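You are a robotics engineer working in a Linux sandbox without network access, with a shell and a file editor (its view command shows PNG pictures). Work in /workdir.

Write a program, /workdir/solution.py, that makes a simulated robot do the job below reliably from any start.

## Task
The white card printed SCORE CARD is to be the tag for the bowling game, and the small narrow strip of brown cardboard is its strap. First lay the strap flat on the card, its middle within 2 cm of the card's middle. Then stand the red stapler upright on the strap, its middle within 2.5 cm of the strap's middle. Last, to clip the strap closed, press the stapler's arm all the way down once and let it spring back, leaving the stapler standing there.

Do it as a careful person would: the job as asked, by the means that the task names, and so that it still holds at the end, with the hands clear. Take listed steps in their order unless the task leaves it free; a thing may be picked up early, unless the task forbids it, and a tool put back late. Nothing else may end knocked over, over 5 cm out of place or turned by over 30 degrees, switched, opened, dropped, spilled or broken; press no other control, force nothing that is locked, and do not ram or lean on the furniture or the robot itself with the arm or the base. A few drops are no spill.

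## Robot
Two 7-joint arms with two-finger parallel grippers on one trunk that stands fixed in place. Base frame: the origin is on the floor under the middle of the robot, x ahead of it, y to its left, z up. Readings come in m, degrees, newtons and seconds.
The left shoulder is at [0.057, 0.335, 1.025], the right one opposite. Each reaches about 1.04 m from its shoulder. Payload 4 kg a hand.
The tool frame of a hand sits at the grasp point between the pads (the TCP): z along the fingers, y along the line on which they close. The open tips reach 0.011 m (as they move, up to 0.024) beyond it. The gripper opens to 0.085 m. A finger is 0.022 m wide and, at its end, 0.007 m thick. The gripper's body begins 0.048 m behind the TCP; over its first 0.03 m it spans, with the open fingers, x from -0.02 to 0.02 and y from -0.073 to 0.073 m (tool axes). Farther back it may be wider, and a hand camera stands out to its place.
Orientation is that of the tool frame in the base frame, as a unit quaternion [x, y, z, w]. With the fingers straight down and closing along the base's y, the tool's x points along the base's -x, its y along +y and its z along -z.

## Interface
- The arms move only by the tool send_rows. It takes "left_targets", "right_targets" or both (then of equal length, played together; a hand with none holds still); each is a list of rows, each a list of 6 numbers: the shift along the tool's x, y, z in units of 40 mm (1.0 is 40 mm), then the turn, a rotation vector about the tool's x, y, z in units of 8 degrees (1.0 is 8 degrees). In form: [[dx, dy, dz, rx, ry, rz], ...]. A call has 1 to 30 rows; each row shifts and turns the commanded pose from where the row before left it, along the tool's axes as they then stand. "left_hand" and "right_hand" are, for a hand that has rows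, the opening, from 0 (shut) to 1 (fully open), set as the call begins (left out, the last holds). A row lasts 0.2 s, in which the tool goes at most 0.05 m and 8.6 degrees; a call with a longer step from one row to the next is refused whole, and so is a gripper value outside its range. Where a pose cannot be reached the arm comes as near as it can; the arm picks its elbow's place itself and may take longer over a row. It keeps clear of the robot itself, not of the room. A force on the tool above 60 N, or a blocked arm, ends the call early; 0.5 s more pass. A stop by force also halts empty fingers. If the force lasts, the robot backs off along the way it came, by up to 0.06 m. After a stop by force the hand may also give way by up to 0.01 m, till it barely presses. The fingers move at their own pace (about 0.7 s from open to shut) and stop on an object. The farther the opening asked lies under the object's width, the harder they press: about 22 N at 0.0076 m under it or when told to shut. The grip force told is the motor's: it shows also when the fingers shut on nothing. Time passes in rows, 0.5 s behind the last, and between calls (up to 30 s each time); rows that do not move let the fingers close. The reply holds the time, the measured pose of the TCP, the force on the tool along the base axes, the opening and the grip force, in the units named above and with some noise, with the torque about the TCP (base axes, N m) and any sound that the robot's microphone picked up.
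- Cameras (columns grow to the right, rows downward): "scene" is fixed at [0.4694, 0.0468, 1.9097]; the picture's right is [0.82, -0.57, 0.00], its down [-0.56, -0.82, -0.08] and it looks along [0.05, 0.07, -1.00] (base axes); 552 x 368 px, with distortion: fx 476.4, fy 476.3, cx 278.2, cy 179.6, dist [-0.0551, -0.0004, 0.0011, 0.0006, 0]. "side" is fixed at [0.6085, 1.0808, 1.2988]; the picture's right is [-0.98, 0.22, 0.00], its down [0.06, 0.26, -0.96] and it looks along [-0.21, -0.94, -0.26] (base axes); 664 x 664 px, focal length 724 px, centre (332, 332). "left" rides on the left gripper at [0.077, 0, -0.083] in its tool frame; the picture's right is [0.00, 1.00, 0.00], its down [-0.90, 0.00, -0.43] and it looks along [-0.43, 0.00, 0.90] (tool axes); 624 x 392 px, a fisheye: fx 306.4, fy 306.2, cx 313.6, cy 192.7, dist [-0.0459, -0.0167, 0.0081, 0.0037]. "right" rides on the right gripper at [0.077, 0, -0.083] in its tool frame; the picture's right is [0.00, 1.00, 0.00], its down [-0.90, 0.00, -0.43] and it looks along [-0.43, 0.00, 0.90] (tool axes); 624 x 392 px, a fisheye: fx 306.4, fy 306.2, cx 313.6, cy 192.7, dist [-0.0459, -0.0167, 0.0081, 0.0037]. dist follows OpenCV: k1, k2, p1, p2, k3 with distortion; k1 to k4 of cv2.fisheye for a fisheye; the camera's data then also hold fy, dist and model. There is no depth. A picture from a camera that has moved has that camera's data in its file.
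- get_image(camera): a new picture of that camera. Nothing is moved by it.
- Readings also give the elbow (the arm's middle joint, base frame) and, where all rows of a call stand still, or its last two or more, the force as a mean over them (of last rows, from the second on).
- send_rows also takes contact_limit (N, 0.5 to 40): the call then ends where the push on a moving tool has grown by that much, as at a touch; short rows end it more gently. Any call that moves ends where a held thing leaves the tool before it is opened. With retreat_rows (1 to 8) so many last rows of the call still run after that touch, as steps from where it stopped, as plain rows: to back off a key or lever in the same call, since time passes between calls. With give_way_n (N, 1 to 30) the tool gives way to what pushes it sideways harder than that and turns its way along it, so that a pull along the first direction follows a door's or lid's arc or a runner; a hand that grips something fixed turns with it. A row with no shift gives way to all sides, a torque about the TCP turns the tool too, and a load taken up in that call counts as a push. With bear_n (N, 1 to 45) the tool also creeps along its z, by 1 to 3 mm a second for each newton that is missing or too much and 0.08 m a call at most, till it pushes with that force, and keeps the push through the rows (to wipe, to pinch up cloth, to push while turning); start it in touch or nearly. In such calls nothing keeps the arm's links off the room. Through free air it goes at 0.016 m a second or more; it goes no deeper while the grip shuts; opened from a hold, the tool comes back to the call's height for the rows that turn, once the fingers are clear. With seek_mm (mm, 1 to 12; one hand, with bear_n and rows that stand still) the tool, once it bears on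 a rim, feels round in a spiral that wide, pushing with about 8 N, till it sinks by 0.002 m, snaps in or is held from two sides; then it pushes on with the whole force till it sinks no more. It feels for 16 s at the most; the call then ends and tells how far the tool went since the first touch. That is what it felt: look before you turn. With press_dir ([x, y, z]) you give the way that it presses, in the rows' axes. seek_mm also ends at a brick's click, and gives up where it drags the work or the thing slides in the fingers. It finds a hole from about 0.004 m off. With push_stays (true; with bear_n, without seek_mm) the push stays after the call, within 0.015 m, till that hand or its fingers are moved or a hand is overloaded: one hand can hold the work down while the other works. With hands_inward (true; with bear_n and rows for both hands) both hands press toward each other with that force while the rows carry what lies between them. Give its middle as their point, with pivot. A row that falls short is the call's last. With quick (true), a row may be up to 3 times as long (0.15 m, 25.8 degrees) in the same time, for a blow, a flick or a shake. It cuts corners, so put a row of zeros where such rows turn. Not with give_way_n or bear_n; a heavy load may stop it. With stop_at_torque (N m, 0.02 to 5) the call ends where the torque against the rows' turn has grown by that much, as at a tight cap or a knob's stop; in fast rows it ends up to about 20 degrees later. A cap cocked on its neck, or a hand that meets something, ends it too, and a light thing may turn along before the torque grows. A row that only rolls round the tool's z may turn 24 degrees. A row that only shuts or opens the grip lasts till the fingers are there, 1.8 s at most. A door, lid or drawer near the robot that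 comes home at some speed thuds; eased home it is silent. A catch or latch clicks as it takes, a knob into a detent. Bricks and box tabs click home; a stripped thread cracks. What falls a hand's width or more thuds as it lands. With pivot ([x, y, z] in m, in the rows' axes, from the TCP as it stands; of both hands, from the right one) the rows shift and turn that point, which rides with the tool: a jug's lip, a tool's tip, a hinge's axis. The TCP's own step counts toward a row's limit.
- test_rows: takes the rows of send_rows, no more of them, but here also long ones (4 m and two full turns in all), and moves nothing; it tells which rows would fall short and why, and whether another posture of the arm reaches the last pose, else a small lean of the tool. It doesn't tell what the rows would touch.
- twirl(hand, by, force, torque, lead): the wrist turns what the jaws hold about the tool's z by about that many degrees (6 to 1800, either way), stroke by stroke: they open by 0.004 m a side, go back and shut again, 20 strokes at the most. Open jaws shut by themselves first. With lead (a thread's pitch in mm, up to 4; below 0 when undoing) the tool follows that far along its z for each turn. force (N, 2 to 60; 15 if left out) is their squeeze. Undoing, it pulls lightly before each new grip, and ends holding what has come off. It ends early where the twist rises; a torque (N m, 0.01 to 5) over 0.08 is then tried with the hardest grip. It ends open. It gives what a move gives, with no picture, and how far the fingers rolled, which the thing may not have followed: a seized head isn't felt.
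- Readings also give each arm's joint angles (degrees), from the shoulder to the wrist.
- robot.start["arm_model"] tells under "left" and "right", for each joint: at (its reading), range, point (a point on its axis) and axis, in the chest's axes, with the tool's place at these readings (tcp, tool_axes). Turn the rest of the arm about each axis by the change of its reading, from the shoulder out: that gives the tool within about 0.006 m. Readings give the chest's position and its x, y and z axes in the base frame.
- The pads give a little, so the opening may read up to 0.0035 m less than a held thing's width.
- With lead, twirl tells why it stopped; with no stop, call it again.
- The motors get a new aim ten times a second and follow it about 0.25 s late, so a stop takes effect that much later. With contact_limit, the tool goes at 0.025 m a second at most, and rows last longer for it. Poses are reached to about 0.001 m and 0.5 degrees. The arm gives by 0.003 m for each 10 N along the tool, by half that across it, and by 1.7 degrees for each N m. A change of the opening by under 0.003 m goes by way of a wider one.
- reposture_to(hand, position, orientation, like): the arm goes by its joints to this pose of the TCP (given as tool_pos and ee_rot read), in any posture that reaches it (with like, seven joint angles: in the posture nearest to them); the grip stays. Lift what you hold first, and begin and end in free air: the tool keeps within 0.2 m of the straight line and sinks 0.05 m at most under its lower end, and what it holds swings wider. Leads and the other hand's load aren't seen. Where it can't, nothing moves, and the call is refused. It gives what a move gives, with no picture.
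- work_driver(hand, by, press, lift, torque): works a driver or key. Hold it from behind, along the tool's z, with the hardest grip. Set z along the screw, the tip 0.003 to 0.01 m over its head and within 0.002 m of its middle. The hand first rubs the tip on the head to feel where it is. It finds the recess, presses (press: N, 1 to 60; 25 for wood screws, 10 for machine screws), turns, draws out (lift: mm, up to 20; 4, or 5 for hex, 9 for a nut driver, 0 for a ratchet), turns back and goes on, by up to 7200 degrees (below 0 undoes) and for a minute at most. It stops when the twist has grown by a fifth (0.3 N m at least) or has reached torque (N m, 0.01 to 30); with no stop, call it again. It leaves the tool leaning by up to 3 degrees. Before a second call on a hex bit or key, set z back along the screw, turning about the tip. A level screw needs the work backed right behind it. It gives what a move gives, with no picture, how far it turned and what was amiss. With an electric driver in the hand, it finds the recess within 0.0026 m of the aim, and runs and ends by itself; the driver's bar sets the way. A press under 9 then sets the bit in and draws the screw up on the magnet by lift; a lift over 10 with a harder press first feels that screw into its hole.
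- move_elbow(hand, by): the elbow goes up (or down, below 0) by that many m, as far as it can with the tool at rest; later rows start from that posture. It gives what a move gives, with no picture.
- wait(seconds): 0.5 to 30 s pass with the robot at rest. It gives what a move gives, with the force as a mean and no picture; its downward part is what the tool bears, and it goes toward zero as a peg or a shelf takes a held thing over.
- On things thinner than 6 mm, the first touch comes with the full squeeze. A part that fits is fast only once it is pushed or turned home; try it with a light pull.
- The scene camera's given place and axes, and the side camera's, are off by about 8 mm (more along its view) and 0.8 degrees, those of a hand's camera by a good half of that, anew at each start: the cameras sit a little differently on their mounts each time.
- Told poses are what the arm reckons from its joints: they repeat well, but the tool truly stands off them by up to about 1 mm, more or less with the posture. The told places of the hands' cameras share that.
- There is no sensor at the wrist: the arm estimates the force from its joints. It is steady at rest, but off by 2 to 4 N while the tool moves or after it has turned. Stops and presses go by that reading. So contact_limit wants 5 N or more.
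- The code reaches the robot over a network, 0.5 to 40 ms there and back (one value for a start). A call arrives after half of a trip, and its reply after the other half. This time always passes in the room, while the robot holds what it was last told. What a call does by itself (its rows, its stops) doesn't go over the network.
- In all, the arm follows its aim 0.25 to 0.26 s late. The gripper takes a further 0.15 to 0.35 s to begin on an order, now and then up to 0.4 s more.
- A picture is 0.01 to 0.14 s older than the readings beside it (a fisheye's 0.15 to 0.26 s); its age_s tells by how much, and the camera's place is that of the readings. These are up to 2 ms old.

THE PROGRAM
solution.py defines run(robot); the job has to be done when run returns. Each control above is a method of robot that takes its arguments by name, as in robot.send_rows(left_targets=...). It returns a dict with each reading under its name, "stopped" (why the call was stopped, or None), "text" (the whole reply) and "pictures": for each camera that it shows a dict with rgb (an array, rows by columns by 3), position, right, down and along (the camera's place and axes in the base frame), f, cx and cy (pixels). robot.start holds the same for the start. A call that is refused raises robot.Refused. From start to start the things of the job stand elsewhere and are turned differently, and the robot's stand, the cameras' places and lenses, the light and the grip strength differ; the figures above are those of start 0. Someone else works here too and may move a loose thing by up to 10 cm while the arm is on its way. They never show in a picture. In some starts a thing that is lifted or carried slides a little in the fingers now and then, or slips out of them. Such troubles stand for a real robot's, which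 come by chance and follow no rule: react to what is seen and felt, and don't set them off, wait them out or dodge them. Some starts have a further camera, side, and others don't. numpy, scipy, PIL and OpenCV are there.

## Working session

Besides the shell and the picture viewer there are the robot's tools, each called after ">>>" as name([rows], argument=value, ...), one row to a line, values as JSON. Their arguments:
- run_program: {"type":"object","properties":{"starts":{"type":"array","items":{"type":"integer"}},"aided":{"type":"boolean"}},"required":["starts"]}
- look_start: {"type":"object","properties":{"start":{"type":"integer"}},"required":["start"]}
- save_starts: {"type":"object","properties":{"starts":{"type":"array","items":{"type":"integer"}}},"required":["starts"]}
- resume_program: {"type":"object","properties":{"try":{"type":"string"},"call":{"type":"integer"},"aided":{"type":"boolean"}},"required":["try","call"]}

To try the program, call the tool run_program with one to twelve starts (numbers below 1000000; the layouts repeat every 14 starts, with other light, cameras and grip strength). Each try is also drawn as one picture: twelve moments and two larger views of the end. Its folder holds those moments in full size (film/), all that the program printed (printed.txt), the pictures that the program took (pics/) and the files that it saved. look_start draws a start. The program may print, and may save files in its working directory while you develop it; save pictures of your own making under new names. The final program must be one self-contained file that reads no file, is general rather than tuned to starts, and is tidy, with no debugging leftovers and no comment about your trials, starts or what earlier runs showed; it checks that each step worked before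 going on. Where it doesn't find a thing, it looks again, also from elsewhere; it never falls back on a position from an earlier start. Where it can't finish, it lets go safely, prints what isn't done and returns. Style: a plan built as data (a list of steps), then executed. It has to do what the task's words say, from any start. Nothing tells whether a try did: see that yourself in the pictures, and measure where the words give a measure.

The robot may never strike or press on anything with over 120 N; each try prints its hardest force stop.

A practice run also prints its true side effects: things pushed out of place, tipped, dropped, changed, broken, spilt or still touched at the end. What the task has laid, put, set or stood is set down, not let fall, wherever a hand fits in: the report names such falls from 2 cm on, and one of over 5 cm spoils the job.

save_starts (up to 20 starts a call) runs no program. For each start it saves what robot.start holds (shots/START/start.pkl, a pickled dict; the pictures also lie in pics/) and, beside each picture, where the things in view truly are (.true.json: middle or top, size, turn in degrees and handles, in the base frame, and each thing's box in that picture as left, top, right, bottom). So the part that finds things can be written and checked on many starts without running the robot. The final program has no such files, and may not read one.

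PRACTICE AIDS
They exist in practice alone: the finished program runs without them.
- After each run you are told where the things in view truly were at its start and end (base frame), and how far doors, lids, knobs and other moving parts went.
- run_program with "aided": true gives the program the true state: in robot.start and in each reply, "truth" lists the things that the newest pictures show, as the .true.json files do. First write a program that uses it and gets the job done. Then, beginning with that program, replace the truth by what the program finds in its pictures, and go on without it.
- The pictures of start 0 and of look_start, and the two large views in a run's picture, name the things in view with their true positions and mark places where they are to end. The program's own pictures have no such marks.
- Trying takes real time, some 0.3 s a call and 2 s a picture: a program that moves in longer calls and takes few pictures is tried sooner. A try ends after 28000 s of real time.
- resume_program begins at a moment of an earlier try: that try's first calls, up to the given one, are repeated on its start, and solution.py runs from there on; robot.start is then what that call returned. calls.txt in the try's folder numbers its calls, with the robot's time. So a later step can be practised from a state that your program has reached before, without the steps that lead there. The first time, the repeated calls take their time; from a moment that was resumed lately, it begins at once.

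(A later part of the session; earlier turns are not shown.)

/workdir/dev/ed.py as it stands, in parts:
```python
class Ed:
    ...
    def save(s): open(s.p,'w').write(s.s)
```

>>> run_program(starts=[1012,1013,20406,31337,77782,123457,250009,333338,640021,701234,888889,999983], aided=false)

```text
start 1012: the program ran to its end; ended at 191 s after 132 calls; force stops 0; side effects: none; picture: runs/017_start1012/film.png
truly, at the start (base frame, m): cardboard strip middle [0.477, -0.032, 0.882], turned 180.0 degrees; cardboard score card middle [0.494, -0.131, 0.882], turned 5.0 degrees; stapler middle [0.617, -0.3, 0.896], turned 180.0 degrees; stapler arm middle [0.615, -0.3, 0.921], turned to -0.0 degrees (shut 0.0, open 9.0); cardboard sign middle [0.55, -0.5, 0.882], turned -90.0 degrees; cardboard template middle [0.573, 0.25, 0.882], turned -90.0 degrees
truly, at the end (base frame, m): cardboard strip middle [0.496, -0.131, 0.885], turned 173.0 degrees; cardboard score card middle [0.495, -0.131, 0.881], turned 5.0 degrees; stapler middle [0.489, -0.129, 0.902], turned 174.0 degrees; stapler arm middle [0.488, -0.129, 0.927], turned to -0.0 degrees (shut 0.0, open 9.0); vice jaw middle [0.435, 0.57, 0.95], slid to -0.0 (shut 0.0, open 0.08); vice screw bar middle [0.36, 0.57, 0.926], turned to -0.0 degrees (shut 0.0, open 200.0); cardboard sign middle [0.55, -0.5, 0.882], turned -90.0 degrees; cardboard template middle [0.573, 0.25, 0.882], turned -90.0 degrees; art brush middle [0.55, -0.65, 0.886], turned -90.0 degrees; lid middle [0.72, -0.2, 0.953], turned -90.0 degrees
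truly, parts that move: stapler arm turns from 0 (shut) to 9 (open) degrees: -0 at the start, -0 to 9 on the way, -0 at the end; vice jaw slides from 0 (shut) to 80 (open) mm: -0 at the start, -0 to -0 on the way, -0 at the end; vice screw bar turns from 0 (shut) to 200 (open) degrees: -0 at the start, -0 to -0 on the way, -0 at the end; desk fan speed dial turns from 0 (shut) to 120 (open) degrees: 0 at the start, 0 to 0 on the way, 0 at the end; timer dial turns from 0 (shut) to 355 (open) degrees: 0 at the start, 0 to 0 on the way, 0 at the end; desk fan vanes turns from 0 (shut) to 180 (open) degrees: 0 at the start, 0 to 0 on the way, 0 at the end
While trying to lay the strap on the card: the strap is no longer where it was
The job is done.

start 1013: the program ran to its end; ended at 169 s after 117 calls; force stops 0; side effects: none; picture: runs/017_start1013/film.png
truly, at the start (base frame, m): cardboard strip middle [0.8, 0.124, 0.882], turned 180.0 degrees; cardboard score card middle [0.614, -0.075, 0.882], turned 141.0 degrees; stapler middle [0.717, -0.324, 0.896], turned 180.0 degrees; stapler arm middle [0.715, -0.324, 0.921], turned to -0.0 degrees (shut 0.0, open 9.0); cardboard template middle [0.673, 0.2, 0.882], turned -90.0 degrees
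truly, at the end (base frame, m): cardboard strip middle [0.615, -0.075, 0.885], turned 177.0 degrees; cardboard score card middle [0.614, -0.075, 0.881], turned 141.0 degrees; stapler middle [0.608, -0.074, 0.902], turned 178.0 degrees; stapler arm middle [0.606, -0.074, 0.927], turned to -0.0 degrees (shut 0.0, open 9.0); vice screw bar middle [0.46, 0.52, 0.926], turned to -0.0 degrees (shut 0.0, open 200.0); vice jaw middle [0.535, 0.52, 0.95], slid to -0.0 (shut 0.0, open 0.08); cardboard sign middle [0.65, -0.55, 0.882], turned -90.0 degrees; cardboard snippet middle [0.717, 0.47, 0.882], turned -40.0 degrees; cardboard template middle [0.673, 0.2, 0.882], turned -90.0 degrees; cardboard snippet middle [0.739, 0.439, 0.882], turned -110.0 degrees
truly, parts that move: stapler arm turns from 0 (shut) to 9 (open) degrees: -0 at the start, -0 to 9 on the way, -0 at the end; vice screw bar turns from 0 (shut) to 200 (open) degrees: -0 at the start, -0 to -0 on the way, -0 at the end; vice jaw slides from 0 (shut) to 80 (open) mm: -0 at the start, -0 to -0 on the way, -0 at the end; left workbench drawer slides from 0 (shut) to 385 (open) mm: 0 at the start, 0 to 0 on the way, 0 at the end; right workbench drawer slides from 0 (shut) to 385 (open) mm: 0 at the start, 0 to 0 on the way, 0 at the end; timer dial turns from 0 (shut) to 355 (open) degrees: 0 at the start, 0 to 0 on the way, 0 at the end; desk fan speed dial turns from 0 (shut) to 120 (open) degrees: 0 at the start, 0 to 0 on the way, 0 at the end
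The job is done.

start 20406: the program ran to its end; ended at 160 s after 110 calls; force stops 0; side effects: none; picture: runs/017_start20406/film.png
truly, at the start (base frame, m): cardboard strip middle [0.548, 0.067, 0.882], turned 180.0 degrees; cardboard score card middle [0.744, 0.023, 0.882], turned -116.0 degrees; stapler middle [0.592, 0.003, 0.896], turned 180.0 degrees; stapler arm middle [0.591, 0.003, 0.921], turned to -0.0 degrees (shut 0.0, open 9.0); cardboard template middle [0.623, 0.25, 0.882], turned -90.0 degrees
truly, at the end (base frame, m): cardboard strip middle [0.745, 0.025, 0.885], turned 112.0 degrees; cardboard score card middle [0.744, 0.023, 0.881], turned -116.0 degrees; stapler middle [0.743, 0.032, 0.902], turned 112.0 degrees; stapler arm middle [0.743, 0.034, 0.927], turned to -0.0 degrees (shut 0.0, open 9.0); vice jaw middle [0.485, 0.57, 0.95], slid to -0.0 (shut 0.0, open 0.08); vice screw bar middle [0.41, 0.57, 0.926], turned to -0.0 degrees (shut 0.0, open 200.0); cardboard sign middle [0.6, -0.5, 0.882], turned -90.0 degrees; cardboard template middle [0.623, 0.25, 0.882], turned -90.0 degrees; cardboard snippet middle [0.667, 0.52, 0.882], turned -40.0 degrees; cardboard snippet middle [0.689, 0.489, 0.882], turned -110.0 degrees; art brush middle [0.6, -0.65, 0.886], turned -90.0 degrees; cardboard snippet middle [0.71, 0.519, 0.882], turned 180.0 degrees
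truly, parts that move: stapler arm turns from 0 (shut) to 9 (open) degrees: -0 at the start, -0 to 9 on the way, -0 at the end; vice jaw slides from 0 (shut) to 80 (open) mm: -0 at the start, -0 to -0 on the way, -0 at the end; vice screw bar turns from 0 (shut) to 200 (open) degrees: -0 at the start, -0 to -0 on the way, -0 at the end; left workbench drawer slides from 0 (shut) to 385 (open) mm: 0 at the start, 0 to 0 on the way, 0 at the end; right workbench drawer slides from 0 (shut) to 385 (open) mm: 0 at the start, 0 to 0 on the way, 0 at the end; timer dial turns from 0 (shut) to 355 (open) degrees: 0 at the start, 0 to 0 on the way, 0 at the end
The job is done.

start 31337: the program ran to its end; ended at 197 s after 133 calls; force stops 0; side effects: none; picture: runs/017_start31337/film.png
truly, at the start (base frame, m): cardboard strip middle [0.8, 0.124, 0.882], turned 180.0 degrees; cardboard score card middle [0.614, -0.075, 0.882], turned 141.0 degrees; stapler middle [0.717, -0.324, 0.896], turned 180.0 degrees; stapler arm middle [0.715, -0.324, 0.921], turned to -0.0 degrees (shut 0.0, open 9.0); vice jaw middle [0.535, 0.52, 0.95], slid to -0.0 (shut 0.0, open 0.08); vice screw bar middle [0.46, 0.52, 0.926], turned to -0.0 degrees (shut 0.0, open 200.0); cardboard snippet middle [0.717, 0.47, 0.882], turned -40.0 degrees; cardboard snippet middle [0.739, 0.439, 0.882], turned -110.0 degrees; cardboard snippet middle [0.76, 0.469, 0.882], turned 180.0 degrees
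truly, at the end (base frame, m): cardboard strip middle [0.615, -0.077, 0.885], turned 94.0 degrees; cardboard score card middle [0.615, -0.076, 0.881], turned 141.0 degrees; stapler middle [0.615, -0.084, 0.902], turned -86.0 degrees; stapler arm middle [0.616, -0.085, 0.927], turned to -0.0 degrees (shut 0.0, open 9.0); vice screw bar middle [0.46, 0.52, 0.926], turned to -0.0 degrees (shut 0.0, open 200.0); vice jaw middle [0.535, 0.52, 0.95], slid to -0.0 (shut 0.0, open 0.08); cardboard sign middle [0.65, -0.55, 0.882], turned -90.0 degrees; cardboard snippet middle [0.717, 0.47, 0.882], turned -40.0 degrees; cardboard template middle [0.673, 0.2, 0.882], turned -90.0 degrees; cardboard snippet middle [0.739, 0.439, 0.882], turned -110.0 degrees
truly, parts that move: stapler arm turns from 0 (shut) to 9 (open) degrees: -0 at the start, -0 to 9 on the way, -0 at the end; vice jaw slides from 0 (shut) to 80 (open) mm: -0 at the start, -0 to -0 on the way, -0 at the end; vice screw bar turns from 0 (shut) to 200 (open) degrees: -0 at the start, -0 to -0 on the way, -0 at the end; left workbench drawer slides from 0 (shut) to 385 (open) mm: 0 at the start, 0 to 0 on the way, 0 at the end; right workbench drawer slides from 0 (shut) to 385 (open) mm: 0 at the start, 0 to 0 on the way, 0 at the end; timer dial turns from 0 (shut) to 355 (open) degrees: 0 at the start, 0 to 0 on the way, 0 at the end; desk fan speed dial turns from 0 (shut) to 120 (open) degrees: 0 at the start, 0 to 0 on the way, 0 at the end; desk fan vanes turns from 0 (shut) to 180 (open) degrees: 0 at the start, 0 to 0 on the way, 0 at the end
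While trying to stand the stapler on the strap: the stapler is no longer where it was
The job is done.

start 77782: the program ran to its end; ended at 191 s after 141 calls; force stops 0; side effects: none; picture: runs/017_start77782/film.png
truly, at the start (base frame, m): cardboard strip middle [0.618, 0.193, 0.882], turned 180.0 degrees; cardboard score card middle [0.594, -0.155, 0.882], turned 90.0 degrees; stapler middle [0.866, 0.04, 0.896], turned 180.0 degrees; stapler arm middle [0.865, 0.04, 0.921], turned to -0.0 degrees (shut 0.0, open 9.0); cardboard template middle [0.623, 0.3, 0.882], turned -90.0 degrees
truly, at the end (base frame, m): cardboard strip middle [0.596, -0.156, 0.885], turned 138.0 degrees; cardboard score card middle [0.594, -0.155, 0.881], turned 90.0 degrees; stapler middle [0.591, -0.152, 0.902], turned 138.0 degrees; stapler arm middle [0.59, -0.151, 0.927], turned to -0.0 degrees (shut 0.0, open 9.0); cardboard sign middle [0.6, -0.45, 0.882], turned -90.0 degrees; cardboard template middle [0.623, 0.3, 0.882], turned -90.0 degrees; art brush middle [0.6, -0.6, 0.886], turned -90.0 degrees; cardboard snippet middle [0.667, 0.57, 0.882], turned -40.0 degrees; cardboard snippet middle [0.689, 0.539, 0.882], turned -110.0 degrees; cardboard snippet middle [0.71, 0.569, 0.882], turned 180.0 degrees
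truly, parts that move: stapler arm turns from 0 (shut) to 9 (open) degrees: -0 at the start, -0 to 9 on the way, -0 at the end; vice jaw slides from 0 (shut) to 80 (open) mm: -0 at the start, -0 to -0 on the way, -0 at the end; vice screw bar turns from 0 (shut) to 200 (open) degrees: -0 at the start, -0 to -0 on the way, -0 at the end; right workbench drawer slides from 0 (shut) to 385 (open) mm: 0 at the start, 0 to 0 on the way, 0 at the end; left workbench drawer slides from 0 (shut) to 385 (open) mm: 0 at the start, 0 to 0 on the way, 0 at the end; timer dial turns from 0 (shut) to 355 (open) degrees: 0 at the start, 0 to 0 on the way, 0 at the end; bottom left small parts cabinet drawer slides from 0 (shut) to 125 (open) mm: 0 at the start, 0 to 0 on the way, 0 at the end; desk fan speed dial turns from 0 (shut) to 120 (open) degrees: 0 at the start, 0 to 0 on the way, 0 at the end
While trying to lay the strap on the card: the strap is no longer where it was
The job is done.

start 123457: the program ran to its end; ended at 169 s after 117 calls; force stops 0; side effects: none; picture: runs/017_start123457/film.png
truly, at the start (base frame, m): cardboard strip middle [0.8, 0.124, 0.882], turned 180.0 degrees; cardboard score card middle [0.614, -0.075, 0.882], turned 141.0 degrees; stapler middle [0.717, -0.324, 0.896], turned 180.0 degrees; stapler arm middle [0.715, -0.324, 0.921], turned to -0.0 degrees (shut 0.0, open 9.0); vice jaw middle [0.535, 0.52, 0.95], slid to -0.0 (shut 0.0, open 0.08); vice screw bar middle [0.46, 0.52, 0.926], turned to -0.0 degrees (shut 0.0, open 200.0)
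truly, at the end (base frame, m): cardboard strip middle [0.615, -0.075, 0.885], turned 177.0 degrees; cardboard score card middle [0.614, -0.075, 0.881], turned 141.0 degrees; stapler middle [0.609, -0.073, 0.902], turned 177.0 degrees; stapler arm middle [0.607, -0.073, 0.927], turned to -0.0 degrees (shut 0.0, open 9.0); vice screw bar middle [0.46, 0.52, 0.926], turned to -0.0 degrees (shut 0.0, open 200.0); vice jaw middle [0.535, 0.52, 0.95], slid to -0.0 (shut 0.0, open 0.08); cardboard sign middle [0.65, -0.55, 0.882], turned -90.0 degrees; cardboard snippet middle [0.717, 0.47, 0.882], turned -40.0 degrees; cardboard template middle [0.673, 0.2, 0.882], turned -90.0 degrees; cardboard snippet middle [0.739, 0.439, 0.882], turned -110.0 degrees
truly, parts that move: stapler arm turns from 0 (shut) to 9 (open) degrees: -0 at the start, -0 to 9 on the way, -0 at the end; vice jaw slides from 0 (shut) to 80 (open) mm: -0 at the start, -0 to -0 on the way, -0 at the end; vice screw bar turns from 0 (shut) to 200 (open) degrees: -0 at the start, -0 to -0 on the way, -0 at the end; left workbench drawer slides from 0 (shut) to 385 (open) mm: 0 at the start, 0 to 0 on the way, 0 at the end; right workbench drawer slides from 0 (shut) to 385 (open) mm: 0 at the start, 0 to 0 on the way, 0 at the end; timer dial turns from 0 (shut) to 355 (open) degrees: 0 at the start, 0 to 0 on the way, 0 at the end; desk fan speed dial turns from 0 (shut) to 120 (open) degrees: 0 at the start, 0 to 0 on the way, 0 at the end
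The job is done.

start 250009: the program ran to its end; ended at 239 s after 174 calls; force stops 0; side effects: none; picture: runs/017_start250009/film.png
truly, at the start (base frame, m): cardboard strip middle [0.586, 0.061, 0.882], turned 180.0 degrees; cardboard score card middle [0.611, -0.191, 0.882], turned -77.0 degrees; stapler middle [0.545, 0.129, 0.896], turned 180.0 degrees; stapler arm middle [0.544, 0.129, 0.921], turned to -0.0 degrees (shut 0.0, open 9.0); cardboard template middle [0.623, 0.3, 0.882], turned -90.0 degrees; lid middle [0.77, -0.15, 0.953], turned -90.0 degrees; cardboard sign middle [0.6, -0.45, 0.882], turned -90.0 degrees; small enamel tin middle [0.77, -0.15, 0.915], turned -90.0 degrees
truly, at the end (base frame, m): cardboard strip middle [0.613, -0.193, 0.885], turned 150.0 degrees; cardboard score card middle [0.611, -0.191, 0.881], turned -77.0 degrees; stapler middle [0.609, -0.19, 0.902], turned 150.0 degrees; stapler arm middle [0.608, -0.189, 0.927], turned to -0.0 degrees (shut 0.0, open 9.0); vice jaw middle [0.485, 0.62, 0.95], slid to -0.0 (shut 0.0, open 0.08); vice screw bar middle [0.41, 0.62, 0.926], turned to -0.0 degrees (shut 0.0, open 200.0); cardboard sign middle [0.6, -0.45, 0.882], turned -90.0 degrees; cardboard template middle [0.623, 0.3, 0.882], turned -90.0 degrees; art brush middle [0.6, -0.6, 0.886], turned -90.0 degrees; cardboard snippet middle [0.667, 0.57, 0.882], turned -40.0 degrees; cardboard snippet middle [0.689, 0.539, 0.882], turned -110.0 degrees; cardboard snippet middle [0.71, 0.569, 0.882], turned 180.0 degrees
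truly, parts that move: stapler arm turns from 0 (shut) to 9 (open) degrees: -0 at the start, -0 to 9 on the way, -0 at the end; vice jaw slides from 0 (shut) to 80 (open) mm: -0 at the start, -0 to -0 on the way, -0 at the end; vice screw bar turns from 0 (shut) to 200 (open) degrees: -0 at the start, -0 to -0 on the way, -0 at the end; timer dial turns from 0 (shut) to 355 (open) degrees: 0 at the start, 0 to 0 on the way, 0 at the end; desk fan speed dial turns from 0 (shut) to 120 (open) degrees: 0 at the start, 0 to 0 on the way, 0 at the end
The job is done.

start 333338: the program ran to its end; ended at 191 s after 143 calls; force stops 0; side effects: none; picture: runs/017_start333338/film.png
truly, at the start (base frame, m): cardboard strip middle [0.618, 0.193, 0.882], turned -180.0 degrees; cardboard score card middle [0.594, -0.155, 0.882], turned 90.0 degrees; stapler middle [0.866, 0.04, 0.896], turned 180.0 degrees; stapler arm middle [0.865, 0.04, 0.921], turned to -0.0 degrees (shut 0.0, open 9.0); cardboard template middle [0.622, 0.3, 0.882], turned -90.0 degrees
truly, at the end (base frame, m): cardboard strip middle [0.594, -0.157, 0.885], turned 138.0 degrees; cardboard score card middle [0.595, -0.155, 0.881], turned 90.0 degrees; stapler middle [0.589, -0.152, 0.902], turned 138.0 degrees; stapler arm middle [0.588, -0.151, 0.927], turned to -0.0 degrees (shut 0.0, open 9.0); vice jaw middle [0.485, 0.62, 0.95], slid to -0.0 (shut 0.0, open 0.08); vice screw bar middle [0.41, 0.62, 0.926], turned to -0.0 degrees (shut 0.0, open 200.0); cardboard sign middle [0.6, -0.45, 0.882], turned -90.0 degrees; cardboard template middle [0.622, 0.3, 0.882], turned -90.0 degrees; art brush middle [0.6, -0.6, 0.886], turned -90.0 degrees; cardboard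 snippet middle [0.667, 0.571, 0.882], turned -40.0 degrees; cardboard snippet middle [0.689, 0.54, 0.882], turned -110.0 degrees; cardboard snippet middle [0.71, 0.569, 0.882], turned -180.0 degrees
truly, parts that move: stapler arm turns from 0 (shut) to 9 (open) degrees: -0 at the start, -0 to 9 on the way, -0 at the end; vice jaw slides from 0 (shut) to 80 (open) mm: -0 at the start, -0 to -0 on the way, -0 at the end; vice screw bar turns from 0 (shut) to 200 (open) degrees: -0 at the start, -0 to -0 on the way, -0 at the end; right workbench drawer slides from 0 (shut) to 385 (open) mm: 0 at the start, 0 to 0 on the way, 0 at the end; left workbench drawer slides from 0 (shut) to 385 (open) mm: 0 at the start, 0 to 0 on the way, 0 at the end; timer dial turns from 0 (shut) to 355 (open) degrees: 0 at the start, 0 to 0 on the way, 0 at the end; bottom left small parts cabinet drawer slides from 0 (shut) to 125 (open) mm: 0 at the start, 0 to 0 on the way, 0 at the end
While trying to lay the strap on the card: the strap is no longer where it was
The job is done.

start 640021: the program ran to its end; ended at 241 s after 175 calls; force stops 0; side effects: none; picture: runs/017_start640021/film.png
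truly, at the start (base frame, m): cardboard strip middle [0.586, 0.061, 0.882], turned 180.0 degrees; cardboard score card middle [0.611, -0.191, 0.882], turned -77.0 degrees; stapler middle [0.545, 0.129, 0.896], turned 180.0 degrees; stapler arm middle [0.544, 0.129, 0.921], turned to -0.0 degrees (shut 0.0, open 9.0); cardboard template middle [0.623, 0.3, 0.882], turned -90.0 degrees
truly, at the end (base frame, m): cardboard strip middle [0.61, -0.194, 0.885], turned 138.0 degrees; cardboard score card middle [0.611, -0.191, 0.881], turned -77.0 degrees; stapler middle [0.606, -0.188, 0.902], turned 139.0 degrees; stapler arm middle [0.605, -0.187, 0.927], turned to -0.0 degrees (shut 0.0, open 9.0); vice jaw middle [0.485, 0.62, 0.95], slid to -0.0 (shut 0.0, open 0.08); vice screw bar middle [0.41, 0.62, 0.926], turned to -0.0 degrees (shut 0.0, open 200.0); cardboard sign middle [0.6, -0.45, 0.882], turned -90.0 degrees; cardboard template middle [0.623, 0.3, 0.882], turned -90.0 degrees; art brush middle [0.6, -0.6, 0.886], turned -90.0 degrees; cardboard snippet middle [0.71, 0.569, 0.882], turned 180.0 degrees
truly, parts that move: stapler arm turns from 0 (shut) to 9 (open) degrees: -0 at the start, -0 to 9 on the way, -0 at the end; vice jaw slides from 0 (shut) to 80 (open) mm: -0 at the start, -0 to -0 on the way, -0 at the end; vice screw bar turns from 0 (shut) to 200 (open) degrees: -0 at the start, -0 to -0 on the way, -0 at the end; right workbench drawer slides from 0 (shut) to 385 (open) mm: 0 at the start, 0 to 0 on the way, 0 at the end; timer dial turns from 0 (shut) to 355 (open) degrees: 0 at the start, 0 to 0 on the way, 0 at the end; left workbench drawer slides from 0 (shut) to 385 (open) mm: 0 at the start, 0 to 0 on the way, 0 at the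 end; desk fan speed dial turns from 0 (shut) to 120 (open) degrees: 0 at the start, 0 to 0 on the way, 0 at the end
The job is done.

start 701234: the program ran to its end; ended at 184 s after 135 calls; force stops 0; side effects: none; picture: runs/017_start701234/film.png
truly, at the start (base frame, m): cardboard strip middle [0.516, 0.021, 0.882], turned 180.0 degrees; cardboard score card middle [0.778, 0.035, 0.882], turned 162.0 degrees; stapler middle [0.661, 0.111, 0.896], turned 180.0 degrees; stapler arm middle [0.66, 0.111, 0.921], turned to -0.0 degrees (shut 0.0, open 9.0); cardboard template middle [0.623, 0.25, 0.882], turned -90.0 degrees; vice jaw middle [0.485, 0.57, 0.95], slid to -0.0 (shut 0.0, open 0.08); vice screw bar middle [0.41, 0.57, 0.926], turned to -0.0 degrees (shut 0.0, open 200.0)
truly, at the end (base frame, m): cardboard strip middle [0.779, 0.033, 0.885], turned 162.0 degrees; cardboard score card middle [0.778, 0.035, 0.881], turned 162.0 degrees; stapler middle [0.773, 0.033, 0.902], turned 161.0 degrees; stapler arm middle [0.771, 0.033, 0.927], turned to -0.0 degrees (shut 0.0, open 9.0); vice jaw middle [0.485, 0.57, 0.95], slid to -0.0 (shut 0.0, open 0.08); vice screw bar middle [0.41, 0.57, 0.926], turned to -0.0 degrees (shut 0.0, open 200.0); cardboard sign middle [0.6, -0.5, 0.882], turned -90.0 degrees; cardboard template middle [0.623, 0.25, 0.882], turned -90.0 degrees; cardboard snippet middle [0.667, 0.52, 0.882], turned -40.0 degrees; art brush middle [0.6, -0.65, 0.886], turned -90.0 degrees; cardboard snippet middle [0.71, 0.519, 0.882], turned 180.0 degrees
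truly, parts that move: stapler arm turns from 0 (shut) to 9 (open) degrees: -0 at the start, -0 to 9 on the way, -0 at the end; vice jaw slides from 0 (shut) to 80 (open) mm: -0 at the start, -0 to -0 on the way, -0 at the end; vice screw bar turns from 0 (shut) to 200 (open) degrees: -0 at the start, -0 to -0 on the way, -0 at the end; left workbench drawer slides from 0 (shut) to 385 (open) mm: 0 at the start, 0 to 0 on the way, 0 at the end; timer dial turns from 0 (shut) to 355 (open) degrees: 0 at the start, 0 to 0 on the way, 0 at the end; right workbench drawer slides from 0 (shut) to 385 (open) mm: 0 at the start, 0 to 0 on the way, 0 at the end
While trying to lay the strap on the card: the strap is no longer where it was
The job is done.

start 888889: the program ran to its end; ended at 186 s after 129 calls; force stops 0; side effects: none; picture: runs/017_start888889/film.png
truly, at the start (base frame, m): cardboard strip middle [0.49, 0.08, 0.882], turned 180.0 degrees; cardboard score card middle [0.706, 0.153, 0.882], turned 148.0 degrees; stapler middle [0.766, -0.057, 0.896], turned 180.0 degrees; stapler arm middle [0.765, -0.057, 0.921], turned to -0.0 degrees (shut 0.0, open 9.0); lid middle [0.72, -0.15, 0.953], turned -90.0 degrees; cardboard template middle [0.573, 0.3, 0.882], turned -90.0 degrees; small enamel tin middle [0.72, -0.15, 0.915], turned -90.0 degrees; cardboard sign middle [0.55, -0.45, 0.882], turned -90.0 degrees; mug middle [0.79, -0.3, 0.927], turned -90.0 degrees; vice jaw middle [0.435, 0.62, 0.95], slid to -0.0 (shut 0.0, open 0.08)
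truly, at the end (base frame, m): cardboard strip middle [0.708, 0.154, 0.885], turned -176.0 degrees; cardboard score card middle [0.706, 0.153, 0.881], turned 148.0 degrees; stapler middle [0.7, 0.153, 0.902], turned -176.0 degrees; stapler arm middle [0.699, 0.153, 0.927], turned to -0.0 degrees (shut 0.0, open 9.0); vice jaw middle [0.435, 0.62, 0.95], slid to -0.0 (shut 0.0, open 0.08); vice screw bar middle [0.36, 0.62, 0.926], turned to -0.0 degrees (shut 0.0, open 200.0); cardboard sign middle [0.55, -0.45, 0.882], turned -90.0 degrees; cardboard template middle [0.573, 0.3, 0.882], turned -90.0 degrees; art brush middle [0.55, -0.6, 0.886], turned -90.0 degrees; cardboard snippet middle [0.617, 0.571, 0.882], turned -40.0 degrees; cardboard snippet middle [0.639, 0.539, 0.882], turned -110.0 degrees; cardboard snippet middle [0.66, 0.569, 0.882], turned 180.0 degrees
truly, parts that move: stapler arm turns from 0 (shut) to 9 (open) degrees: -0 at the start, -0 to 9 on the way, -0 at the end; vice jaw slides from 0 (shut) to 80 (open) mm: -0 at the start, -0 to -0 on the way, -0 at the end; vice screw bar turns from 0 (shut) to 200 (open) degrees: -0 at the start, -0 to -0 on the way, -0 at the end; timer dial turns from 0 (shut) to 355 (open) degrees: 0 at the start, 0 to 0 on the way, 0 at the end
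While trying to lay the strap on the card: the strap is no longer where it was
The job is done.

start 999983: the program ran to its end; ended at 192 s after 136 calls; force stops 0; side effects: none; picture: runs/017_start999983/film.png
truly, at the start (base frame, m): cardboard strip middle [0.8, 0.124, 0.882], turned -180.0 degrees; cardboard score card middle [0.614, -0.075, 0.882], turned 142.0 degrees; stapler middle [0.717, -0.324, 0.896], turned 180.0 degrees; stapler arm middle [0.716, -0.324, 0.921], turned to -0.0 degrees (shut 0.0, open 9.0); vice jaw middle [0.535, 0.52, 0.95], slid to -0.0 (shut 0.0, open 0.08); vice screw bar middle [0.46, 0.52, 0.926], turned to -0.0 degrees (shut 0.0, open 200.0)
truly, at the end (base frame, m): cardboard strip middle [0.615, -0.075, 0.885], turned 178.0 degrees; cardboard score card middle [0.614, -0.075, 0.881], turned 141.0 degrees; stapler middle [0.61, -0.075, 0.902], turned 177.0 degrees; stapler arm middle [0.609, -0.075, 0.927], turned to -0.0 degrees (shut 0.0, open 9.0); vice screw bar middle [0.46, 0.52, 0.926], turned to -0.0 degrees (shut 0.0, open 200.0); vice jaw middle [0.535, 0.52, 0.95], slid to -0.0 (shut 0.0, open 0.08); cardboard sign middle [0.65, -0.55, 0.882], turned -90.0 degrees; cardboard snippet middle [0.717, 0.471, 0.882], turned -40.0 degrees; cardboard template middle [0.672, 0.2, 0.882], turned -90.0 degrees; cardboard snippet middle [0.739, 0.44, 0.882], turned -110.0 degrees
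truly, parts that move: stapler arm turns from 0 (shut) to 9 (open) degrees: -0 at the start, -0 to 9 on the way, -0 at the end; vice jaw slides from 0 (shut) to 80 (open) mm: -0 at the start, -0 to -0 on the way, -0 at the end; vice screw bar turns from 0 (shut) to 200 (open) degrees: -0 at the start, -0 to -0 on the way, -0 at the end; left workbench drawer slides from 0 (shut) to 385 (open) mm: 0 at the start, 0 to 0 on the way, 0 at the end; right workbench drawer slides from 0 (shut) to 385 (open) mm: 0 at the start, 0 to 0 on the way, 0 at the end; timer dial turns from 0 (shut) to 355 (open) degrees: 0 at the start, 0 to 0 on the way, 0 at the end; desk fan speed dial turns from 0 (shut) to 120 (open) degrees: 0 at the start, 0 to 0 on the way, 0 at the end; desk fan vanes turns from 0 (shut) to 180 (open) degrees: 0 at the start, 0 to 0 on the way, 0 at the end
While trying to lay the strap on the card: the strap is no longer where it was
The job is done.
```

```bash
cd /workdir && cmp solution.py dev/core.py && echo same; for r in 016_start1001 016_start1003 016_start1006 017_start999983 017_start31337; do echo $r; ls runs/$r/pics | grep png | tr '\n' ' ' | sed 's/.png//g' | cut -c1-700; echo; done; for d in runs/016_* runs/017_*; do ls $d/pics | grep -c "side.png" ; done | sort | uniq -c
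```

```text
same
016_start1001
000_left 000_right 000_scene 000_side 005_scene 008_left 010_left 012_left 015_left 017_left 019_left 022_left 024_left 026_left 030_left 032_left 035_left 041_left 047_left 056_left 058_left 060_left 063_left 065_left 067_left 071_left 073_left 076_left 080_left 082_left 084_left 087_left 089_left 091_left 093_left 097_left 099_left 102_left 106_left 112_left 115_left 117_left 119_left 121_left 124_left 127_left 130_left 132_left 137_left 156_left 164_left 167_left 169_left 172_right 174_right 177_right 179_right 181_right 183_right 187_right 189_right 191_right 196_right 206_right 211_right 219_right 221_right 223_right 227_right 235_right 237_right 239_right 

016_start1003
000_left 000_right 000_scene 000_side 005_scene 008_left 010_left 012_left 015_left 017_left 019_left 023_left 025_left 028_left 033_left 041_left 043_left 046_left 048_left 050_left 053_left 057_left 059_left 061_left 066_left 074_left 077_left 079_left 081_left 084_left 086_left 090_left 092_left 095_left 100_left 106_left 115_left 117_left 119_left 123_right 125_right 127_right 129_right 132_right 134_right 137_right 140_right 142_right 148_right 155_right 161_right 169_right 171_right 173_right 177_right 185_right 187_right 189_right 

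016_start1006
000_left 000_right 000_scene 000_side 005_scene 008_left 010_left 012_left 015_left 017_left 019_left 023_left 025_left 028_left 033_left 050_left 059_left 061_left 063_left 066_left 068_left 070_left 073_left 075_left 077_left 081_left 083_left 086_left 092_left 094_left 100_left 102_left 104_left 107_left 109_left 111_left 115_left 117_left 119_left 125_left 141_left 146_left 154_left 156_left 159_left 162_left 170_left 173_left 175_left 

017_start999983
000_left 000_right 000_scene 000_side 005_scene 008_left 010_left 012_left 015_left 017_left 019_left 023_left 025_left 029_left 032_left 034_left 036_left 039_left 041_left 043_left 047_left 049_left 052_left 057_left 069_left 078_left 081_left 083_left 087_right 089_right 091_right 094_right 096_right 098_right 102_right 104_right 106_right 112_right 126_right 131_right 139_right 141_right 144_right 147_right 155_right 158_right 160_right 

017_start31337
000_left 000_right 000_scene 000_side 005_scene 008_left 010_left 012_left 015_left 017_left 019_left 023_left 025_left 028_left 033_left 047_left 056_left 058_left 060_left 064_right 066_right 069_right 071_right 073_right 076_right 080_right 084_right 086_right 088_right 091_right 093_right 095_right 098_right 101_right 104_right 106_right 112_right 123_right 129_right 137_right 139_right 141_right 145_right 153_right 156_right 158_right 

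     24 1
```

View /workdir/runs/017_start250009/film.png

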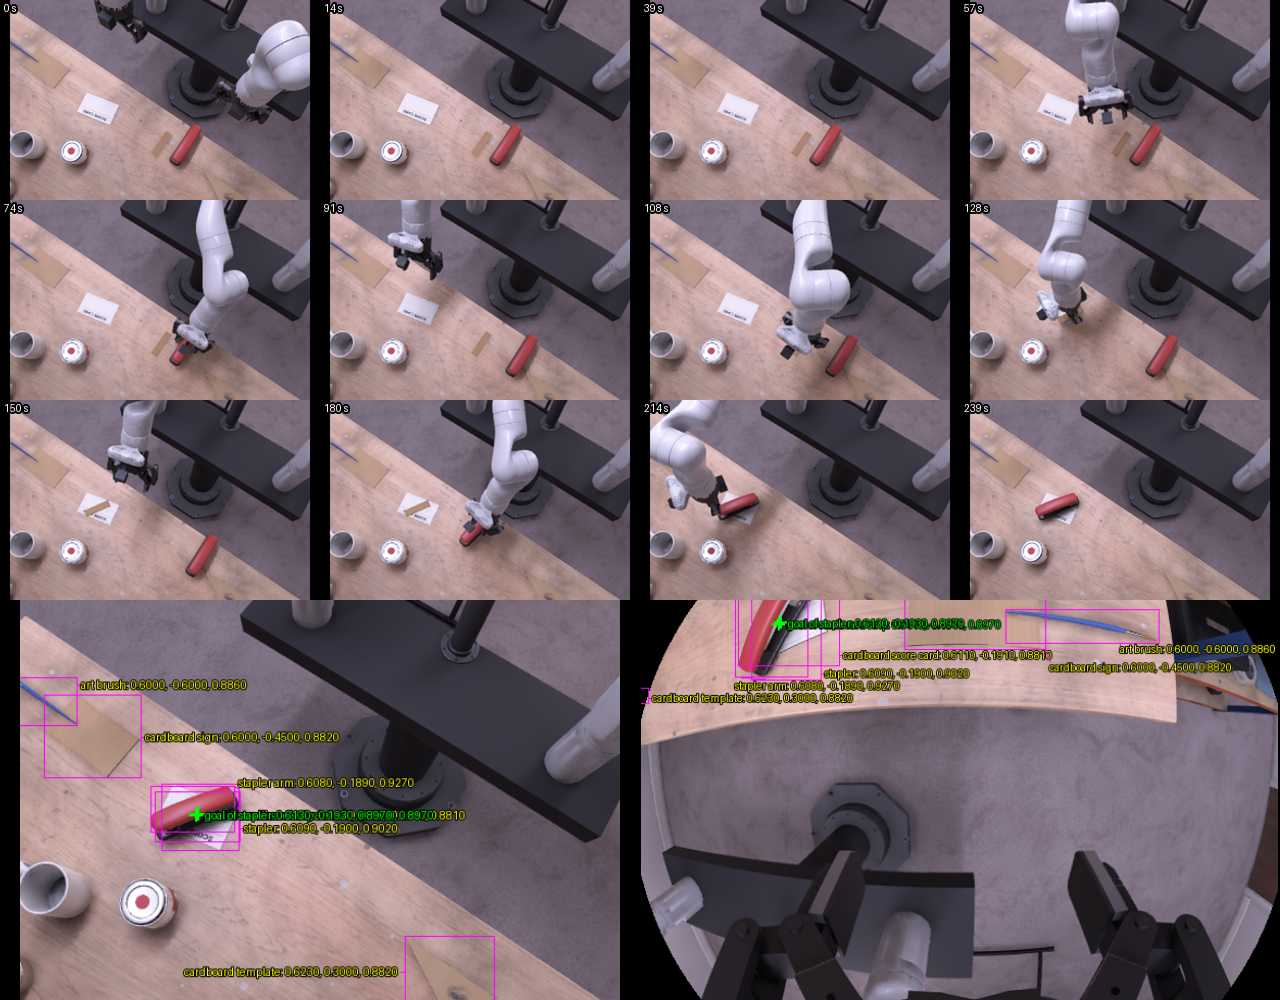

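```bash
cd /workdir && python - <<'EOF'
from PIL import Image, ImageDraw
rows=[('016_start1003',['033_left','041_left','066_left','074_left']),
('016_start1001',['073_left','076_left','106_left','112_left']),
('016_start1006',['086_left','092_left','094_left','100_left']),
('017_start999983',['019_left','023_left','025_left','029_left']),
('017_start31337',['080_right','084_right','086_right','091_right'])]
W,H=340,214
im=Image.new('RGB',(W*4,H*len(rows)))
for i,(r,ps) in enumerate(rows):
    for j,p in enumerate(ps):
        t=Image.open(f'runs/{r}/pics/{p}.png').convert('RGB').resize((W,H))
        ImageDraw.Draw(t).text((4,4),r[4:]+' '+p,fill=(0,255,0))
        im.paste(t,(j*W,i*H))
im.save('dev/final_check.png')
EOF
```

```text
(no output)
```

View /workdir/dev/final_check.png

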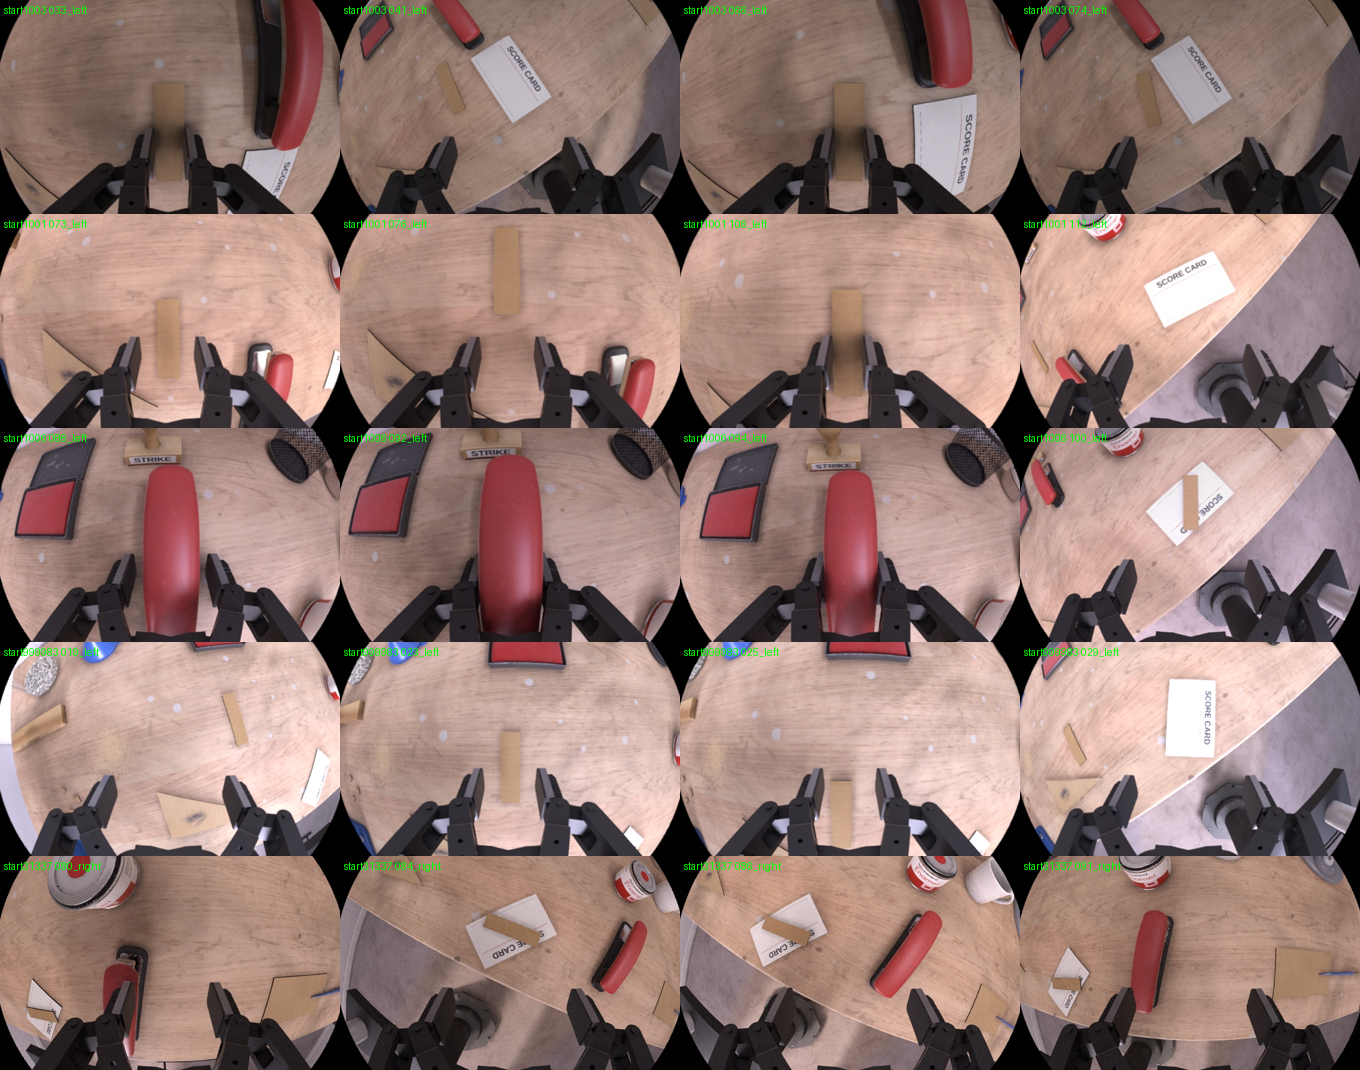

